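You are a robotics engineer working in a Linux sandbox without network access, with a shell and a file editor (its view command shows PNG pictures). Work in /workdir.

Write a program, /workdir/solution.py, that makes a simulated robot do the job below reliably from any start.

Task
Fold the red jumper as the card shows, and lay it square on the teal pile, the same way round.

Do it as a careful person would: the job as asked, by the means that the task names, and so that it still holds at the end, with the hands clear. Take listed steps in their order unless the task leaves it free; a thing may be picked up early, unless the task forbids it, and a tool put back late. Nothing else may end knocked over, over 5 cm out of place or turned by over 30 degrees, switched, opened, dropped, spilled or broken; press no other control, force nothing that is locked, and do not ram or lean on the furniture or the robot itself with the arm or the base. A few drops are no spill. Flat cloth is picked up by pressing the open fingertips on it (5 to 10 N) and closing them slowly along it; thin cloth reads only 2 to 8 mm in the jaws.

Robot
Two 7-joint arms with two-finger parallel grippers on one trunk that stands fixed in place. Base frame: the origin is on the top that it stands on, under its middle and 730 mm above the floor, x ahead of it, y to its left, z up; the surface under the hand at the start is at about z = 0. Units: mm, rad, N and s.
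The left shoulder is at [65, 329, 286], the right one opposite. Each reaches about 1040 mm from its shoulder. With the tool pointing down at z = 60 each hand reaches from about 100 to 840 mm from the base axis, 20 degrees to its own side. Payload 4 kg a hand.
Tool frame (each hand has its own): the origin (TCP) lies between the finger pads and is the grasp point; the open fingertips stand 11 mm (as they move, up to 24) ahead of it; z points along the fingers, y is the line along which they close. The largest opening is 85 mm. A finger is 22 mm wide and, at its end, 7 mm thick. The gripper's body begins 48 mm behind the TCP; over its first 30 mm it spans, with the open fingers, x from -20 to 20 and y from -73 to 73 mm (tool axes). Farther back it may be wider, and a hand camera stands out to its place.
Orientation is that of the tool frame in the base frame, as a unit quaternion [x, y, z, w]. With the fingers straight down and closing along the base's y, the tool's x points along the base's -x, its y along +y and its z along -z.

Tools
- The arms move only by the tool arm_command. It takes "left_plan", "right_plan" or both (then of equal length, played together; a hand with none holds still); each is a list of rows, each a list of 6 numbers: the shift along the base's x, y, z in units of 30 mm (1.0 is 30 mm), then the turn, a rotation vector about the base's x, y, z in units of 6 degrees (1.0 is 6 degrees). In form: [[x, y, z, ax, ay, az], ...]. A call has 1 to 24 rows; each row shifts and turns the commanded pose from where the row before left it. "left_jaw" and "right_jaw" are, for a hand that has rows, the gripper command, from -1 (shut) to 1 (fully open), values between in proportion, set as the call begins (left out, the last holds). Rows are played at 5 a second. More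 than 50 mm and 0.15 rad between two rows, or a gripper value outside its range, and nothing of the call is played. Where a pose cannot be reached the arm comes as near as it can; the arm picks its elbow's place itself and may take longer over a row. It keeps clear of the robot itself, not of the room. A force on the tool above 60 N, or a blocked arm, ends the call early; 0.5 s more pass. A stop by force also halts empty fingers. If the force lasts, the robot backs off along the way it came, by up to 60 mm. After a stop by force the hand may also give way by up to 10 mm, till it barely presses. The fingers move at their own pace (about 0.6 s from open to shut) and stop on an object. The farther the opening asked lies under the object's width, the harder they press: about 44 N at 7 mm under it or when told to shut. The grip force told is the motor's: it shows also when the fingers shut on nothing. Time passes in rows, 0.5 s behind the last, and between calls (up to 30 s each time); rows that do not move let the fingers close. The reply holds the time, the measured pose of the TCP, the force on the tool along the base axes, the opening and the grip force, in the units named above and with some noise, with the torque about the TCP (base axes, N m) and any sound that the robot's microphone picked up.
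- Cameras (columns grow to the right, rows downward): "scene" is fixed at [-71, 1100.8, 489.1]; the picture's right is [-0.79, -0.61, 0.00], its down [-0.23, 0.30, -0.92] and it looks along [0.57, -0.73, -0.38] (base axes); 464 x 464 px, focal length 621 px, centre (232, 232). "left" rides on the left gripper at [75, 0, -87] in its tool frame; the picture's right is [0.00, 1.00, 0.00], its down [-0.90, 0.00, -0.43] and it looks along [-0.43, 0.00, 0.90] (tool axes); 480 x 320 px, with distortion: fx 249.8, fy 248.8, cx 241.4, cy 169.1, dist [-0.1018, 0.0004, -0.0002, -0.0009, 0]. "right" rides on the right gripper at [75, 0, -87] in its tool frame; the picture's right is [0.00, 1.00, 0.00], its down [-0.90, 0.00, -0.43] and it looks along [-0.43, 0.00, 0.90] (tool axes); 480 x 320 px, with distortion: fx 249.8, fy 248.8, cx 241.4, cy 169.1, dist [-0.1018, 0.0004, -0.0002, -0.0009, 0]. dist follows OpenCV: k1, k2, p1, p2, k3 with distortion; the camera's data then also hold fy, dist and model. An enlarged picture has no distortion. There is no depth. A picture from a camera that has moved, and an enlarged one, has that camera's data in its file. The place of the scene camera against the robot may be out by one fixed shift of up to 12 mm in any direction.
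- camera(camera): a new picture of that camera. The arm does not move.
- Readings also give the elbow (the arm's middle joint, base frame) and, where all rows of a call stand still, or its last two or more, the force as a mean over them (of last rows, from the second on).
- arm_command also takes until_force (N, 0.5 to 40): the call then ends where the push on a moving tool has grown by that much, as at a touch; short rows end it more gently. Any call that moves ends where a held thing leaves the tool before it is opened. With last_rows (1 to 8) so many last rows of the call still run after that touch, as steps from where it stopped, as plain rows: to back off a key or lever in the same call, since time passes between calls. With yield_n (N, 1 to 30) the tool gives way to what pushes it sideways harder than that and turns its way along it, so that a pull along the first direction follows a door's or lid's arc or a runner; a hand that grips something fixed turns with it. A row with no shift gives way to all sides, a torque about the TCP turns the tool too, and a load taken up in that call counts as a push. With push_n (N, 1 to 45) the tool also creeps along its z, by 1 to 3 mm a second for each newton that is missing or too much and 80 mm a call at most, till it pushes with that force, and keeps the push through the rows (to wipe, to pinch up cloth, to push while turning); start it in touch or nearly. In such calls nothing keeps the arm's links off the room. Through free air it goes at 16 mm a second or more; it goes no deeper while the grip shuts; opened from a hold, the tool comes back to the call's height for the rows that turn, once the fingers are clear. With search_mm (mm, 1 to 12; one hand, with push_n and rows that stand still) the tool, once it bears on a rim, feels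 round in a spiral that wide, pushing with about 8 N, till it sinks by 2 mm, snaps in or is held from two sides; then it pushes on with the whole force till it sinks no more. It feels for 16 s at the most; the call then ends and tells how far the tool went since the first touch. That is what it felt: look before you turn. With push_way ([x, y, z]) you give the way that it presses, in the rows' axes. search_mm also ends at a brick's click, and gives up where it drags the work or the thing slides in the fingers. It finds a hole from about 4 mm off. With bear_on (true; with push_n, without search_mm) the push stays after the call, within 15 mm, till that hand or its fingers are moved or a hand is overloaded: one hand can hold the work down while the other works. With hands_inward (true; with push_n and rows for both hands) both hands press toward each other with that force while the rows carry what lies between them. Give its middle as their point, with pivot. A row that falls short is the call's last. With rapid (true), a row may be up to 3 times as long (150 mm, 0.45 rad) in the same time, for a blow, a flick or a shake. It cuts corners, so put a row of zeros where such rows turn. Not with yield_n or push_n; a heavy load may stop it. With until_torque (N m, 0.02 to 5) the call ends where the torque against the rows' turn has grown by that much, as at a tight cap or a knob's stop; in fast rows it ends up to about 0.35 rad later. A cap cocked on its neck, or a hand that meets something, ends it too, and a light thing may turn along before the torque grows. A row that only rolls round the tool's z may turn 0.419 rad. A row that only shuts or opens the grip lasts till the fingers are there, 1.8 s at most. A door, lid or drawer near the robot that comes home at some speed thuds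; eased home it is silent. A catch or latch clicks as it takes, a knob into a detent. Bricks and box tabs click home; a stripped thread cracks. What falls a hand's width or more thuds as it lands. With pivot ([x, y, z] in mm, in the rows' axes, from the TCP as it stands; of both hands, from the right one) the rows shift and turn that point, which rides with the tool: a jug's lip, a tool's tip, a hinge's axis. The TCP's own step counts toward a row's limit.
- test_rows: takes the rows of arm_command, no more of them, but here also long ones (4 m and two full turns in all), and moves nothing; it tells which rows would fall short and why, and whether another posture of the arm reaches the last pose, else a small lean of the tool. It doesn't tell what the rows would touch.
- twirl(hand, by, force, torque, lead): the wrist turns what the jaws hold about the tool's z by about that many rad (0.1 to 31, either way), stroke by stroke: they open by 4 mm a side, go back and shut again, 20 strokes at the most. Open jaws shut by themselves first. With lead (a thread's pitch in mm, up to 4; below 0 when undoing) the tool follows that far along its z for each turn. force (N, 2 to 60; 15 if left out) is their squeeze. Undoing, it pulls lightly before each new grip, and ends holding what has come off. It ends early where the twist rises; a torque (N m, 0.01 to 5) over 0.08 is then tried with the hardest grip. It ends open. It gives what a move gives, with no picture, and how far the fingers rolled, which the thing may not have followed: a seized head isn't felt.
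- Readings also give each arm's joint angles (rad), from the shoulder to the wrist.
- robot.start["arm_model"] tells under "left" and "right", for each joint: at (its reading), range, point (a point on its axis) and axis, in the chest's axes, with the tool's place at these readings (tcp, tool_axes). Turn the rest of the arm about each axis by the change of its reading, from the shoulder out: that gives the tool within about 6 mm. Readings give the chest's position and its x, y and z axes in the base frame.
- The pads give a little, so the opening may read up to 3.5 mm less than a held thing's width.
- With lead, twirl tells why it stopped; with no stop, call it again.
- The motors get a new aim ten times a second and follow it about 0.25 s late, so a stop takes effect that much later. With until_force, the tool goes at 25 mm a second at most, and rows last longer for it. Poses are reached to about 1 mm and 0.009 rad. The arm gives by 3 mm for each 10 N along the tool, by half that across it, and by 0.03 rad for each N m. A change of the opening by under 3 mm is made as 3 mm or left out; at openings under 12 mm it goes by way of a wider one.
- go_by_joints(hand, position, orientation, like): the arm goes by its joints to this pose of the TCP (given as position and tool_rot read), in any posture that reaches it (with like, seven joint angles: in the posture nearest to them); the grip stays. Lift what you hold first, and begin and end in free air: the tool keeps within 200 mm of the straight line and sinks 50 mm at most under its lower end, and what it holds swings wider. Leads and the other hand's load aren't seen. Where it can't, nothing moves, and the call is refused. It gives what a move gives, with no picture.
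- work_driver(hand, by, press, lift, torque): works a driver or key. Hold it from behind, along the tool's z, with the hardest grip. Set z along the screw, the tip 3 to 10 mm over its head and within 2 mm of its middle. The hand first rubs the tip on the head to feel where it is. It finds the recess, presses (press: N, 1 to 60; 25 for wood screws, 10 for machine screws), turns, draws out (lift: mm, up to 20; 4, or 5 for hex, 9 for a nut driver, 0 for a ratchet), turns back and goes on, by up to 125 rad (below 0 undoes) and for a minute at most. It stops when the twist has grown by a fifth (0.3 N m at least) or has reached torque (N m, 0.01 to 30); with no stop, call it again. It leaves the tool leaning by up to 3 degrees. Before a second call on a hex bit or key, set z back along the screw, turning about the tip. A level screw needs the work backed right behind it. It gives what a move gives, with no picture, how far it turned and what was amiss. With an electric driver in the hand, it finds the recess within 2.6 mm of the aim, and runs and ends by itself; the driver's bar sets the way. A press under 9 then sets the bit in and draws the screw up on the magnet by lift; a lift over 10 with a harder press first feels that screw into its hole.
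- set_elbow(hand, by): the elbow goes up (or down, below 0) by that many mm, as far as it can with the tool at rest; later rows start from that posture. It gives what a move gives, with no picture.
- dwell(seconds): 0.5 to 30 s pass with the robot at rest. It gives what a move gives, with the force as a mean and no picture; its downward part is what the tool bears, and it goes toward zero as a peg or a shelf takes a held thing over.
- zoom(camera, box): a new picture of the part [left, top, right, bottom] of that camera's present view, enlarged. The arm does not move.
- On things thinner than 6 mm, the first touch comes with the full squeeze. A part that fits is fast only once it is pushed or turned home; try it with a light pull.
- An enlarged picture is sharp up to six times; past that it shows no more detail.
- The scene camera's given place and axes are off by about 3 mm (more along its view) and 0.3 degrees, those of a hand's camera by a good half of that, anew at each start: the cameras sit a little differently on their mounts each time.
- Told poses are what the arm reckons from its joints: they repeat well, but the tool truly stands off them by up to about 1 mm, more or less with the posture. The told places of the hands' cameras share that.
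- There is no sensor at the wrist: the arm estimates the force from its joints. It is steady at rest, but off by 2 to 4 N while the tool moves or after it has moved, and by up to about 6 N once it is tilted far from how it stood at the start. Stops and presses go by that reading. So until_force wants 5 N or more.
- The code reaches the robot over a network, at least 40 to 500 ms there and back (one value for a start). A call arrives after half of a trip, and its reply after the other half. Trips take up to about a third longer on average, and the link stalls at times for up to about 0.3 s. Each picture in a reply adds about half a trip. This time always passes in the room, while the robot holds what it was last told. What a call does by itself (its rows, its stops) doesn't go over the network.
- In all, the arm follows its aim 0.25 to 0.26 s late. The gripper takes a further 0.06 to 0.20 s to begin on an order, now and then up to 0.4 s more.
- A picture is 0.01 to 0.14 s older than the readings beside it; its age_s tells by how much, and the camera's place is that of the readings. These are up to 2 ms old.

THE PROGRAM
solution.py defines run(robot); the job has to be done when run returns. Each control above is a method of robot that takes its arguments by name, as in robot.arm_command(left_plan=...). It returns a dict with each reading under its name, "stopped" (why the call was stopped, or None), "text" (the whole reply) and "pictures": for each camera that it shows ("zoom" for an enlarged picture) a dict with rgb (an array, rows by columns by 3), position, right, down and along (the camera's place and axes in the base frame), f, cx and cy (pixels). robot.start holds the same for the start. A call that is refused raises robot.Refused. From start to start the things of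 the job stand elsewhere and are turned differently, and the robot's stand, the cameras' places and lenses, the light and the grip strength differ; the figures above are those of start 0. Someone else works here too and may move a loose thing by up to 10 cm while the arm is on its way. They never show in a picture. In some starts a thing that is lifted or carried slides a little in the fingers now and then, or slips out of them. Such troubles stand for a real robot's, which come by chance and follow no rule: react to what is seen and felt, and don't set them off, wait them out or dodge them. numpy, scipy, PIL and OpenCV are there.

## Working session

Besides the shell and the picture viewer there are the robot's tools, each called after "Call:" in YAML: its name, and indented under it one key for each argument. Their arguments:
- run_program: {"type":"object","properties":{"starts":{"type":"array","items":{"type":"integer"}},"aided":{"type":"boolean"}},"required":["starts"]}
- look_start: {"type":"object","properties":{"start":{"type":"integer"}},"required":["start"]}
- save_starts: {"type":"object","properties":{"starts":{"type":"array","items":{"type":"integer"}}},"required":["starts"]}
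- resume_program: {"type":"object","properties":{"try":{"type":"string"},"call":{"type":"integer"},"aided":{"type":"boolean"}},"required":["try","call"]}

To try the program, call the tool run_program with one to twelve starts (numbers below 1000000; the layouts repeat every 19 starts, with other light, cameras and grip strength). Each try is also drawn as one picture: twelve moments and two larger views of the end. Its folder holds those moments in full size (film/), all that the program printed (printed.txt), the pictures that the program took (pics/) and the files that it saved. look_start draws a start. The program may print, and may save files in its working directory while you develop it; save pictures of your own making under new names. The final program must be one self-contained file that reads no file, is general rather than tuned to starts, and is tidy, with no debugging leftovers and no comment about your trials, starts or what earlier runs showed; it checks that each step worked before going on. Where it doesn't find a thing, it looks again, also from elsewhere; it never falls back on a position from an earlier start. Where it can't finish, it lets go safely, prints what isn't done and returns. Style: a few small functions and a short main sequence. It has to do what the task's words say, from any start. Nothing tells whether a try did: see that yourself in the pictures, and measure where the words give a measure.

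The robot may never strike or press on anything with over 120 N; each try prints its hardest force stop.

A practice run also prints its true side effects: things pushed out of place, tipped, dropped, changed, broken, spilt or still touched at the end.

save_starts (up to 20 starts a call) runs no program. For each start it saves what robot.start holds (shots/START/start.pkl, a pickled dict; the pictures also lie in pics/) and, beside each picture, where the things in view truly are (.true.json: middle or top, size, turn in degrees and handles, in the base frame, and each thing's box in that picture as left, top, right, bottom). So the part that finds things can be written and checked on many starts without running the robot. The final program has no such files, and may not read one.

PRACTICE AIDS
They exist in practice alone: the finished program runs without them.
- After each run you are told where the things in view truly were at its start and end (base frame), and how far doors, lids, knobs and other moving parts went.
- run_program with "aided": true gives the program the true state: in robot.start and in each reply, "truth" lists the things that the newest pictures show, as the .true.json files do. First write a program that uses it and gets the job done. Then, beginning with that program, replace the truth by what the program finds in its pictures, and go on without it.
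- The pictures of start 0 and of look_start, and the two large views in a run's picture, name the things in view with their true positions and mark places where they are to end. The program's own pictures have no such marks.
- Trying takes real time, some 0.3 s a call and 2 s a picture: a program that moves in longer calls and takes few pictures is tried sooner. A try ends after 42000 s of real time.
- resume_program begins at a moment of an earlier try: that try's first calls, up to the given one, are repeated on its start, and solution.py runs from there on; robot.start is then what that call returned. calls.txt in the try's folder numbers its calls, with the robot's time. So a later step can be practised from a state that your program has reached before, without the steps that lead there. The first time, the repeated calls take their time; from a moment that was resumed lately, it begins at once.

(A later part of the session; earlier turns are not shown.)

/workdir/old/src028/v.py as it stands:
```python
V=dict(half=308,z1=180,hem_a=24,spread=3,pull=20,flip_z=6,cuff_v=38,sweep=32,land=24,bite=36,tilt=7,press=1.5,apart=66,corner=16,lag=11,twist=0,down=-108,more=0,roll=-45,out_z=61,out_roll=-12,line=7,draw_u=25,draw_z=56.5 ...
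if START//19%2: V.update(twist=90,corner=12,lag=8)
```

```bash
cd /workdir && head -c 28000 src/d_steps.py
```

```text
# ---------------------------------------------------------------- finding the things

def locate_card(arms):
    """Finds the card, and with it the wall, and lowers the hands clear of the shelf."""
    for camera in ('scene', 'left', 'right', 'scene'):
        card = find_card(arms.picture(camera))
        if card is not None:
            break
    else:
        raise Trouble('the card was not found')
    arms.card = card - [30, 0]
    arms.move({h: pose((min(p[0], arms.wall - 310), p[1]), 180, p[3]) for h, p in zip(HANDS, map(arms.pose, HANDS))}, jaw=40)
    for h, k in SIDE.items():
        arms.unwind(h, 60 * k)


def locate_pile(arms):
    """Looks for the pile from above, in front of the card, and measures the card from there too."""
    scene = arms.picture('scene')
    teal = largest_patch(sample(scene, redness(scene), GRID, 40) < TEAL, 9)
    before_card = arms.card - [170, 0]
    for xy in [teal.mean(0)] * (len(teal) > 100) + [before_card + [0, y] for y in (0, -130, 130)]:
        picture = look_down(arms, xy)
        card, pile = find_card(picture, arms.card), find_pile(picture)
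        arms.card = arms.card if card is None else card
        if pile is not None:
            return pile
    raise Trouble('the teal pile was not found')


def locate_cuffs(arms):
    """Gives the grips on the two outermost tips; on a heap they are turned so that the sleeves untwist when lifted."""
    scene = arms.picture('scene')
    free = (GRID[..., 0] < arms.wall - 50) & (GRID[..., 1] < arms.card[1] - 200)
    heap = largest_patch((sample(scene, redness(scene), GRID, 45) > RED) & free)
    heap = heap if len(heap) > 300 else look(arms, 0)
    if len(heap) < 300:
        raise Trouble('the red jumper was not found')
    middle, half = heap.mean(0) + [30, 0], 110
    for _ in range(5):
        spots = {h: middle + [0, half * k] for h, k in SIDE.items()}
        arms.move({h: pose(xy, 180, outward(h, xy)) for h, xy in spots.items()})
        log(arms, 'heap')  # dev
        left, right = (find_tip(largest_patch(sample(p, redness(p), GRID, 8) > RED, link=25), way)
                       for p, way in zip(map(arms.picture, HANDS), (85, -62)))
        off, wider = (left + right) / 2 - middle, max((left - right)[1] / 2 + 25, 110) - half
        middle, half = middle + off, half + wider
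        say('    tips', left, right, off)  # dev
        if abs(off[1]) < 30 and abs(off[0]) < 80 and wider < 30:
            ahead = bearing(left - right) - 90
            if length(left - right) > 300:
                return {'left': pose(left, 0, 90), 'right': pose(right, 0, 90)}
            return {'left': pose(left + 10 * unit(ahead), 0, ahead - 120), 'right': pose(right + 10 * unit(ahead), 0, ahead - 67)}
    raise Trouble('the cuffs were not found')


def clear_line(arms, pile):
    """A line along x with room for the spread sleeves on both sides."""
    corner = min(pile.at(u, v)[1] for u in (-92, 92) for v in (-92, 92))
    return Frame((0, min(max(-10, arms.card[1] - 645), arms.card[1] - 445, corner - 355)), 0)


# ---------------------------------------------------------------- the steps, each with its fault in mm

def pull_between(arms):
    """The force with which the cloth draws the hands together."""
    forces = arms.robot.dwell(seconds=0.8)
    return (forces['right_wrist_force'][1] - forces['left_wrist_force'][1]) / 2


def check_cuffs(arms, y):
    """If a cuff has slipped, trails the jumper over the table by the other one, so that both show again."""
    holding = [h for h in HANDS if arms.width(h) > 0.7]
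    if len(holding) == 1:
        hand, k, x = holding[0], SIDE[holding[0]], arms.wall - 370
        arms.move({OTHER[hand]: aside(arms, OTHER[hand], y - 60 * k)})
        arms.move({hand: [pose((x, y + v * k), z, 90) for v, z in ((100, 320), (-150, 300), (-150, 60), (330, 20))]})
    check_held(arms, HANDS)


def lay_out(arms, line):
    """Hangs the jumper taut by its cuffs and draws it onto the table, the hem folded back toward the robot."""
    grips, y = locate_cuffs(arms), line.origin[1]
    for h in ('right', 'left'):
        arms.unwind(h, grips[h][3])
    pinch(arms, grips, 30, press=-0.5)
    show_truth(arms)  # dev
    cuff = {'left': y + 343, 'right': y - 273}
    start, end = np.interp(abs(y + 35), [60, 100], [146, 130]), min(430, arms.wall - 275)

    def draw(*way):
        arms.move({h: [pose((x, cuff[h] + out * k), z, 90 - turn * k, (lean, 0)) for x, out, z, turn, lean in way] for h, k in SIDE.items()})
        if V['drop'] and way[0][1] == 27: arms.hold([V['drop']], 40); arms.hold([V['drop']], 0); V['drop'] = 0  # dev
        check_cuffs(arms, y)
    arms.move({h: [shifted(g, (-25, 0), 100), pose((min(390, arms.wall - 320), (g[1] + cuff[h]) / 2), 200, (g[3] + 100) / 2)]
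               for h, g in grips.items()})
    draw((start, 0, 325, 0, -48))
    log(arms, 'slack', True)  # dev
    slack = pull_between(arms)
    for _ in range(4):
        draw((start, 27, 325, 0, -48))
        pull = pull_between(arms) - slack
        log(arms, f'up {slack:.1f} {pull:.1f}')  # dev
        if pull > V['taut'] or cuff['right'] < y - 310:
            break
        cuff['right'] -= 15
    draw((start, 0, 315, 20, -46))
    arms.hold(HANDS, None)
    draw((start + 3, 0, 180, 20, -30), (end - 17, 4, 35, 20, 0), (end, 4, 12, 20, 0))
    log(arms, 'drawn', True)  # dev
    arms.hold(HANDS, 50)


def turn_hem_out(arms, line, points):
    """Takes the hem by its corners and lays it over, away from the robot."""
    if not 140 < edge(points, 0, 1, -60, 60) - edge(points, 0, -1, -60, 60) < 270 or np.ptp(points[:, 1]) < 500:
        raise Trouble('the corners of the hem were not found')
    middle = np.median(points[:, 1])
    points = points[abs(points[:, 1] - middle) < 180]
    crease, grips = edge(points, 0, 1, middle - 90, middle + 90), {}
    outer = 'left' if line.at(0, middle)[1] > 0 else 'right'
    for h, k in SIDE.items():
        v = points[np.argmax(points @ [-1, 0.8 * k]), 1] - 16 * k
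        xy = line.at(edge(points, 0, -1, v - 10, v + 10) + V['hem_a'], v)
        grips[h] = pose(xy, 0, outward(h, xy) if h == outer else 90 * SIDE[outer], (4, 0))
    say('    hem', *[g[:2] for g in grips.values()], crease)  # dev
    pinch(arms, grips, 34, line.u)
    x, y = (grips['left'] + grips['right'])[:2] / 2
    half, radius = length((grips['left'] - grips['right'])[:2])[0] / 2 + V['spread'], np.clip(crease - x, 170, 190)
    way = [(x + 0.3 * radius, 0.5 * radius, 0), (crease, 0.95 * radius, 0), (crease + 0.7 * radius, 0.65 * radius, 0),
           (min(crease + radius + V['pull'], arms.wall - 100), 8, -10)]

    def draw(*way):
        arms.move({h: [pose((x, y + half * k), z, 90 * SIDE[outer], (lean, 0)) for x, z, lean in way] for h, k in SIDE.items()})
    draw(*way)
    log(arms, 'flipped')  # dev
    arms.hold(HANDS, 22)
    draw(*[(way[-1][0] + x, V['flip_z'], 0) for x in (12, 24, 36)])


def spread(arms, line, _):
    """Spreads the jumper face down, its neck toward the robot."""
    lay_out(arms, line)
    turn_hem_out(arms, line, line.local(look(arms, line.origin[1])))


def spread_fault(points):
    points = find_body(points).local(points)
    return max(points[:, 0].min() - 14, *(least - min(sides(points, u) * [1, -1]) for u, least in ((36, 70), (260, 122), (340, 105))))


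def side_excess(points, k):
    """How far that side stands out beyond its fold line, at the shoulder, at the hem and between them."""
    return [max(k * sides(points, u)) - limit for u, limit in
            ((48, FOLD_AT_SHOULDER + 18), (BODY_LENGTH - 17, FOLD_AT_HEM + 18), (260, FOLD_AT_HEM + 16))]


def stroke_side(arms, body, hand):
    """Strokes the middle of a folded side inward where it stands up."""
    k = SIDE[hand]
    arms.move({OTHER[hand]: aside(arms, OTHER[hand], body.origin[1])})
    arms.move({hand: [pose(body.at(255, k * v), z, body.angle + 90 * k) for v, z in ((135, 120), (135, 20), (80, 17), (35, 12), (35, 90))]},
              jaw=44, step=30)


def fold_side(arms, body, points, hand):
    """Folds that hand's side of the body in, by the shoulder and the corner of the hem."""
    k, y, other = SIDE[hand], body.origin[1], OTHER[hand]
    inward, folds = -k * body.v, []
    for excess, (u, out, line, z, lean, pull) in zip(side_excess(points, k), (
            (62, SHOULDER_OUT, FOLD_AT_SHOULDER, 16, 6, -V['stretch'] / 3),
            (BODY_LENGTH - 17, min(max(k * sides(points, BODY_LENGTH - 17)), 140), FOLD_AT_HEM, 11, 0, V['stretch']))):
        flap = out - 26 - line
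        grip = pose(body.at(u, k * (line + flap)), 0, body.angle, 6 * inward)
        if excess > 0:
            folds.append((grip, pose(body.at(u + pull, k * (line - max(flap, 12))), z, body.angle, -25 * inward + lean * body.u), max(flap, 8) + 10))
    if not folds:
        return stroke_side(arms, body, hand)
    jobs = dict(zip((hand, other), folds))
    if other in jobs:
        arms.move({hand: shifted(folds[0][0], (0, 30 * k), 130), other: pose((arms.wall - 210, y - 130 * k), 170, body.angle)})
        arms.move({other: shifted(folds[1][0], z=100)})
    else:
        arms.move({hand: shifted(folds[0][0], z=150), other: aside(arms, other, y)})
    pinch(arms, {h: job[0] for h, job in jobs.items()}, 36, inward)
    arms.move({h: arc(arms.pose(h), *job[1:]) for h, job in jobs.items()}, step=30)
    let_go(arms, jobs, V['sweep'] * inward)
    if other in jobs:
        arms.move({other: pose((arms.wall - 240, y - 160 * k), 170, 0), hand: pose((folds[0][0][0], y + 160 * k), 150, 0)})


def side_fault(points, hand):
    return max(side_excess(points, SIDE[hand]))


def lay_sleeve(arms, body, points, hand):
    """Swings the sleeve over by its cuff and lays it down along the body."""
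    k = SIDE[hand]
    cuff, direction = find_cuff(points, k)
    root, start = np.array([42, k * (2 * FOLD_AT_SHOULDER - SHOULDER_OUT)]), cuff - 24 * unit(direction)
    (du, dv), radius = start - root, length(start - root)[0]
    final = -k * np.degrees(np.arcsin(min((abs(root[1]) + V['cuff_v']) / radius, 0.5)))
    heading, turn, along = body.angle + direction - 90 * k, 180 * k - direction + final, unit(body.angle + final)
    inward = -unit(body.angle + direction)
    grip = pose(body.at(*start), 0, heading, 6 * inward)
    arms.move({hand: shifted(grip, z=130), OTHER[hand]: aside(arms, OTHER[hand], body.origin[1])})
    pinch(arms, {hand: grip}, 36, inward)
    way = [pose(body.at(*(root + [du - 4, out * dv])), up * abs(dv), heading + part * turn)
           for out, up, part in ((0.88, 0.3, 0.05), (0.58, 0.7, 0.25), (0, 0.9, 0.5))]
    for part in (0.35, 0.7):
        ray = (1 - part) * np.array([du, 0, abs(dv)]) + part * radius * np.array([*unit(final), 0])
        ray *= 0.93 * radius / length(ray)
        way.append(pose(body.at(*(root + ray[:2])), ray[2] + 8, heading + turn * (1 + part) / 2, -15 * part * along))
    way.append(pose(body.at(*(root + (radius - 3) * unit(final))), 15, heading + turn, -20 * along))
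    arms.move({hand: way}, step=35)
    let_go(arms, [hand], 25 * along)


def sleeve_fault(points, hand):
    return np.sort(SIDE[hand] * points[:, 1])[-40] - 125


def fold_hem(arms, body, points):
    """Folds the hem up to the shoulders."""
    upper, lower = sides(points, 55).mean(), sides(points, BODY_LENGTH - 14).mean()
    u = points[abs(points[:, 1] - upper) < 60, 0].min() + V['land'] + 26
    hem = {h: edge(points, 0, 1, lower + 62 * k - 10, lower + 62 * k + 10) - 26 for h, k in SIDE.items()}
    arms.move({h: pose((arms.wall - 320, body.origin[1] + 130 * k), 160, 90 * k) for h, k in SIDE.items()})
    pinch(arms, {h: pose(body.at(hem[h], lower + 62 * k), 0, body.angle + 90 * k, -6 * body.u - 10 * k * body.v)
                 for h, k in SIDE.items()}, 36, -body.u)
    arms.move({h: arc(arms.pose(h), pose(body.at(u, upper + 62 * k), 23, body.angle + 90 * k, 22 * body.u - 10 * k * body.v),
                      0.43 * (hem[h] - u), 8) for h, k in SIDE.items()}, step=35)
    let_go(arms, HANDS, -34 * body.u, 28)


def hem_fault(points):
    return np.ptp(points[:, 0]) - 225


def repeat(arms, frame, points, step, fault, *hand):
    """Does a step until a new look shows that it worked, and gives the jumper's points in the frame."""
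    for _ in range(3):
        try:
            step(arms, frame, points, *hand)
        except Trouble:
            say(traceback.format_exc().splitlines()[-1])  # dev
            put_down(arms)
        points = frame.local(look(arms, frame.origin[1]))
        try:
            left_over = fault(points, *hand)
        except Trouble:
            left_over = np.inf
        say('   ', step.__name__, *hand, 'fault', np.round(left_over), widths(points) if len(points) else '')  # dev
        if left_over <= 0:
            return points
    if left_over > 25:
        raise Trouble(f"the step '{step.__name__.replace('_', ' ')}' did not work")
    return points


def carry(arms, way, jaw=0):
    """Takes the hands side by side through (place, height, direction, lean along it, how far the cloth is laid over).

    A leaning hand holds the cloth by one corner of its fingertips, so that corner is put in place.
    """
    goals = {h: [] for h in HANDS}
    for xy, z, angle, lean, over in way:
        frame, (up, ahead) = Frame(xy, angle), unit(90 * over)
        poses = {h: pose(frame.at(0, V['apart'] * k), z, angle + 90, lean * frame.u - (1 + 11 * k) * frame.v) for h, k in SIDE.items()}
        turns, resting = arms.eased({h: np.array([p, p]) for h, p in poses.items()}), arms.touching(poses, jaw, -z)
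        for h, p in poses.items():
            corner = V['corner'] * abs(turns[h][1].apply([1, 0, 0]) @ [*(ahead * frame.u), up])
            lag = corner * ahead + over * V['lag'] * abs(turns[h][1].apply([1, 0, 0])[2])
            goals[h].append(shifted(p, -lag * frame.u, over * (resting[h][2] - z) - corner * up))
    arms.move(goals, jaw, step=35, turn=6)


def take_packet(arms, packet, width):
    """Pinches all layers at the collar end, one hand after the other so that each can stand upright."""
    grips = {h: pose(packet.at(0, 65 * k), 0, packet.angle + 90, V['tilt'] * packet.u) for h, k in SIDE.items()}
    second, first = sorted(HANDS, key=lambda h: length(grips[h][:2] - shoulder(h)[:2])[0])
    arms.move({h: pose((arms.wall - 380, packet.origin[1] + 160 * k), 170, 90 if k > 0 else 0) for h, k in SIDE.items()})
    arms.unwind('right', 90)
    arms.unwind('left')
    pinch(arms, {first: grips[first]}, width, packet.u, V['press'])
    lean = arms.leant(second, shifted(grips[second], -width / 2 * packet.u))[4:] - 20 * SIDE[first] * packet.v
    arms.move({first: pose(grips[first][:2], 17, packet.angle + 90, lean)})
    pinch(arms, {second: grips[second]}, width, packet.u, V['press'])


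def turn_onto_pile(arms, body, points, pile):
    """Lifts the folded jumper by its collar end and lays it over onto the pile, face up."""
    top, end, bite = points[:, 0].min(), edge(points, 0, 1, -40, 40), V['land'] + V['bite']
    middle = (sides(points, top + 90).mean() + sides(points, end - 30).mean()) / 2
    packet, hang = Frame(body.at(top + bite, middle), body.angle), end - top - bite + 5
    take_packet(arms, packet, bite + 4)
    carry(arms, [(packet.at(u, 0), z, packet.angle, 0, 0) for u, z in ((15, 65), (55, 130), (80, 180), (80, 240))])
    log(arms, 'lifted'); snap(arms, 'left'); show_truth(arms)  # dev
    check_held(arms, HANDS)
    pile, down = Frame(pile.at(0, -3), pile.angle), V['down']
    carry(arms, [((max(arms.wall - 400, 250), (packet.origin[1] + pile.origin[1]) / 2), 255, pile.angle / 2, 0, 0),
                 (pile.at(-20, 0), 260, pile.angle, 0, 0), (pile.at(down, 0), hang + 90, pile.angle, 0, 0)])
    log(arms, 'over'); snap(arms, 'scene')  # dev
    last = down + hang + V['more']
    carry(arms, [(pile.at(down + on * (last - down), 0), 63 + up * (hang - 4), pile.angle, V['roll'] * min(1.3 * on, 1), on)
                 for on, up in ((0.03, 1), (0.3, 0.83), (0.62, 0.55), (0.88, 0.24), (1, 0))])
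    log(arms, 'placed'); snap(arms, 'scene'); show_truth(arms)  # dev
    carry(arms, [(pile.at(last, 0), 59, pile.angle, V['roll'], 1)], 28)
    carry(arms, [(pile.at(last + u, 0), z, pile.angle, lean, 1) for u, z, lean in
                 ((25, V['out_z'], V['out_roll']), (bite + 5, V['out_z'] - 2, V['out_roll']), (bite + 5, 150, -10))], 28)
    arms.move({'right': aside(arms, 'right', pile.origin[1] - 100) + pose((0, 0), 0, 90), 'left': pose(pile.at(0, 40), 240, 90)})


def fingertips(pile, u, v, z, width, turn=0):
    """The pose that puts the left hand's open fingertips side by side across the pile."""
    return pose(pile.at(u, v), z + 1 - drawn_back(width), pile.angle + turn, -6 * pile.u)


def comb(arms, pile):
    """Strokes over the collar, so that it unfolds and spreads."""
    arms.move({'left': [fingertips(pile, V['comb'], 0, z, 44) for z in (140, 67)] + [fingertips(pile, 40, 0, 66, 44)]}, jaw=44, step=30)
    arms.move({'left': [fingertips(pile, u, 0, z, 85) for u, z in ((50, 63), (60, 62), (90, 62), (90, 140))]}, jaw=85, step=30)


def draw_out(arms, pile):
    """Draws the top layer toward the collar with the open fingertips, which rolls the fold out to length."""
    for _ in range(3):
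        line, skew = find_band(report(arms, pile), pile)
        pull = V['line'] - line
        say('    band', round(line), round(skew))  # dev
        if pull < 5:
            return
        start, pull = line + V['draw_u'], 1.15 * pull + 4
        arms.move({'left': [fingertips(pile, start, 0, z, 85, np.clip(skew, -pull, pull)) for z in (150, V['draw_z'], V['draw_z'])]}, jaw=85, pressing=True)
        log(arms, 'press')  # dev
        arms.move({'left': fingertips(pile, start + pull, 0, V['draw_z'], 85)}, step=12, pressing=True)
        log(arms, 'drew')  # dev
        arms.move({'left': fingertips(pile, start + pull, 0, 140, 85)})


def pat(arms, pile):
    """Presses the fold flat."""
    for v in (48, -48):
        spot = pose(pile.at(V['pat_u'], v), V['pat_z'], pile.angle, -10 * pile.u)
        arms.move({'left': shifted(spot, z=70)}, jaw=48)
        arms.move({'left': [spot, spot]}, step=25)
        log(arms, 'pat')  # dev
        arms.move({'left': shifted(spot, z=70)})


def fold_jumper(arms):
    locate_card(arms)
    pile = locate_pile(arms)
    line = clear_line(arms, pile)
    say('variant', V, 'card', arms.card, 'pile', pile.origin, pile.angle, 'y', line.origin[1])  # dev
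    points = repeat(arms, line, None, spread, spread_fault) + line.origin
    body = find_body(points)
    points = body.local(points)
    say('    frame', body.origin, body.angle, widths(points))  # dev
    for step, fault in ((fold_side, side_fault), (lay_sleeve, sleeve_fault)):
        for hand in HANDS:
            points = repeat(arms, body, points, step, fault, hand)
    points = repeat(arms, body, points, fold_hem, hem_fault)
    pile = locate_pile(arms)
    turn_onto_pile(arms, body, points, pile)
    report(arms, pile)  # dev
    comb(arms, pile)
    draw_out(arms, pile)
    pat(arms, pile)
    report(arms, pile, True)  # dev


def run(robot):
    arms = Arms(robot)
    arms = Arms(Spy(robot))  # dev
    try:
        fold_jumper(arms)
    except (Trouble, robot.Refused) as trouble:
        say(traceback.format_exc())  # dev
        if arms.card is not None:
            put_down(arms)
        print(f'The jumper is not folded onto the pile: {trouble}')
```

```bash
cd /workdir && cat src/z_dev.py src/v.py build.sh && ls my runs | tail -80
```

```text
# ================================================================ dev
import os, time, builtins, traceback
START=int(os.getcwd().split('start')[-1].split('_')[0]) if 'start' in os.getcwd() else int(os.environ.get('START',17))
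_log=open('log.txt','a') if 'start' in os.getcwd() else None
_t0=time.time()
np.set_printoptions(suppress=True,precision=1,linewidth=200,legacy='1.25')
def say(*a): builtins.print(*a,file=_log,flush=True)
def log(arms,tag,q=False):
    r=arms.state; arms.tag=tag; ps={h:arms.pose(h) for h in HANDS}
    for h in HANDS: ps[h][:3]-=arms.sunk[h]
    say(f"[{tag}] t={r['time_s']} real={time.time()-_t0:.0f}",*[f"{h[0]}:{ps[h].round().astype(int).tolist()} F{np.round(r[h+'_wrist_force']).astype(int).tolist()} w{r[h+'_width']} sw{arms.swing(h)}" for h in HANDS])
    if q:
        for h in HANDS: say('     ',h,r[h+'_joint angles'],r[h+'_elbow'])
class Spy:
    def __init__(s,robot): s.r=robot; s.start=robot.start; s.Refused=robot.Refused; s.known={}; s.n=0
    def __getattr__(s,name):
        def call(**kw):
            try: r=getattr(s.r,name)(**kw)
            except s.Refused as e: say('   REFUSED',name,e); raise
            for t in r.get('truth',[]): s.known[t['name']+(' top' if t['centre'][2]>30 and 'teal' in t['name'] else '')]=t
            bad=[f'{k}: {v}' for k,v in r.items() if 'out of reach' in k]
            if r.get('stopped') or (bad and name!='set_elbow'): say('   TROUBLE',name,r.get('stopped'),bad,[(r[h+'_position'],r[h+'_joint angles'],r[h+'_elbow']) for h in HANDS])
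            return r
        return call
def show_truth(arms):
    t=arms.robot.known.get('red jumper')
    if t: say('    truth',*[f"{k}={np.array(t[k]).astype(int).tolist()}" for k in ('centre','own_corners','neck','top_z') if k in t],t.get('lies_open'))
def snap(arms,*cams):
    for c in cams: arms.picture(c)
def widths(q):
    out=[]
    for u in (30,55,100,160,220,280,340):
        try: out.append(f'{u}:{edge(q,1,1,u-8,u+8):.0f}/{edge(q,1,-1,u-8,u+8):.0f}')
        except Trouble: pass
    return ' '.join(out)+f' ends {q[:,0].min():.0f} {q[:,0].max():.0f}'
def report(arms,pile,last=False):
    picture=look_down(arms,pile.origin)
    q=pile.local(largest_patch(sample(picture,redness(picture),GRID,76)>RED,15)); log(arms,'end')
    t=arms.robot.known.get('red jumper'); more=''
    if t: more=f"neck {pile.local(np.array(t['neck'][:2]))} z{t['neck'][2]} top {t['top_z']} cz {t['centre'][2]}"
    say('RESULT u',*[f'{edge(q,0,k,-70,70):.0f}' for k in (-1,1)],'v',*[f'{edge(q,1,k,-70,70):.0f}' for k in (-1,1)],'box',q.min(0),q.max(0),more,'pile',*pile.origin.round(),round(pile.angle))
    if t: say('    corners',pile.local(np.array(t['corners'])[:,:2]).round().tolist())
    if not last: return picture
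    else:
        arms.move({'left':pose(pile.at(-10,170),100,pile.angle+90,-50*pile.v)},jaw=85); arms.picture('left'); arms.picture('scene')
_run=run
def run(robot):
    try: _run(robot)
    except Exception: say(traceback.format_exc())
V=dict(taut=2.6,drop=0,stretch=0,comb=20,hem_a=24,spread=3,pull=20,flip_z=6,cuff_v=38,sweep=32,land=24,bite=36,tilt=7,press=1.5,apart=66,corner=16,lag=11,down=-108,more=0,roll=-45,out_z=61,out_roll=-12,line=9,draw_u=25,draw_z=56.5,pat_u=-55,pat_z=59)
if START//19%2: V.update(stretch=6,comb=5)
if START==502: V['drop']='left'
if START==524: V['drop']='right'
#!/bin/sh
cd /workdir; cat src/a_motion.py src/b_vision.py > core.py; cat src/a_motion.py src/b_vision.py src/c_hands.py src/d_steps.py src/z_dev.py src/v.py > solution.py
022_start400
022_start401
022_start402
022_start404
022_start405
022_start407
022_start408
022_start411
022_start412
022_start414
022_start416
023_start19
023_start20
023_start21
023_start24
023_start25
023_start28
023_start30
023_start31
023_start33
023_start35
023_start36
023_start37
024_start418
024_start419
024_start420
024_start423
024_start424
024_start427
024_start429
024_start430
024_start432
024_start434
024_start435
024_start436
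025_start437
025_start438
025_start439
025_start440
025_start443
025_start445
025_start446
025_start450
025_start451
025_start452
025_start453
025_start454
026_start25
027_start21
027_start26
027_start28
027_start29
027_start32
027_start36
027_start64
027_start67
028_start457
028_start458
028_start459
028_start462
028_start463
028_start464
028_start465
028_start466
028_start469
028_start476
028_start484
028_start492
029_start495
029_start496
029_start500
029_start502
029_start503
029_start504
029_start513
029_start515
029_start518
029_start522
029_start524
029_start527
```

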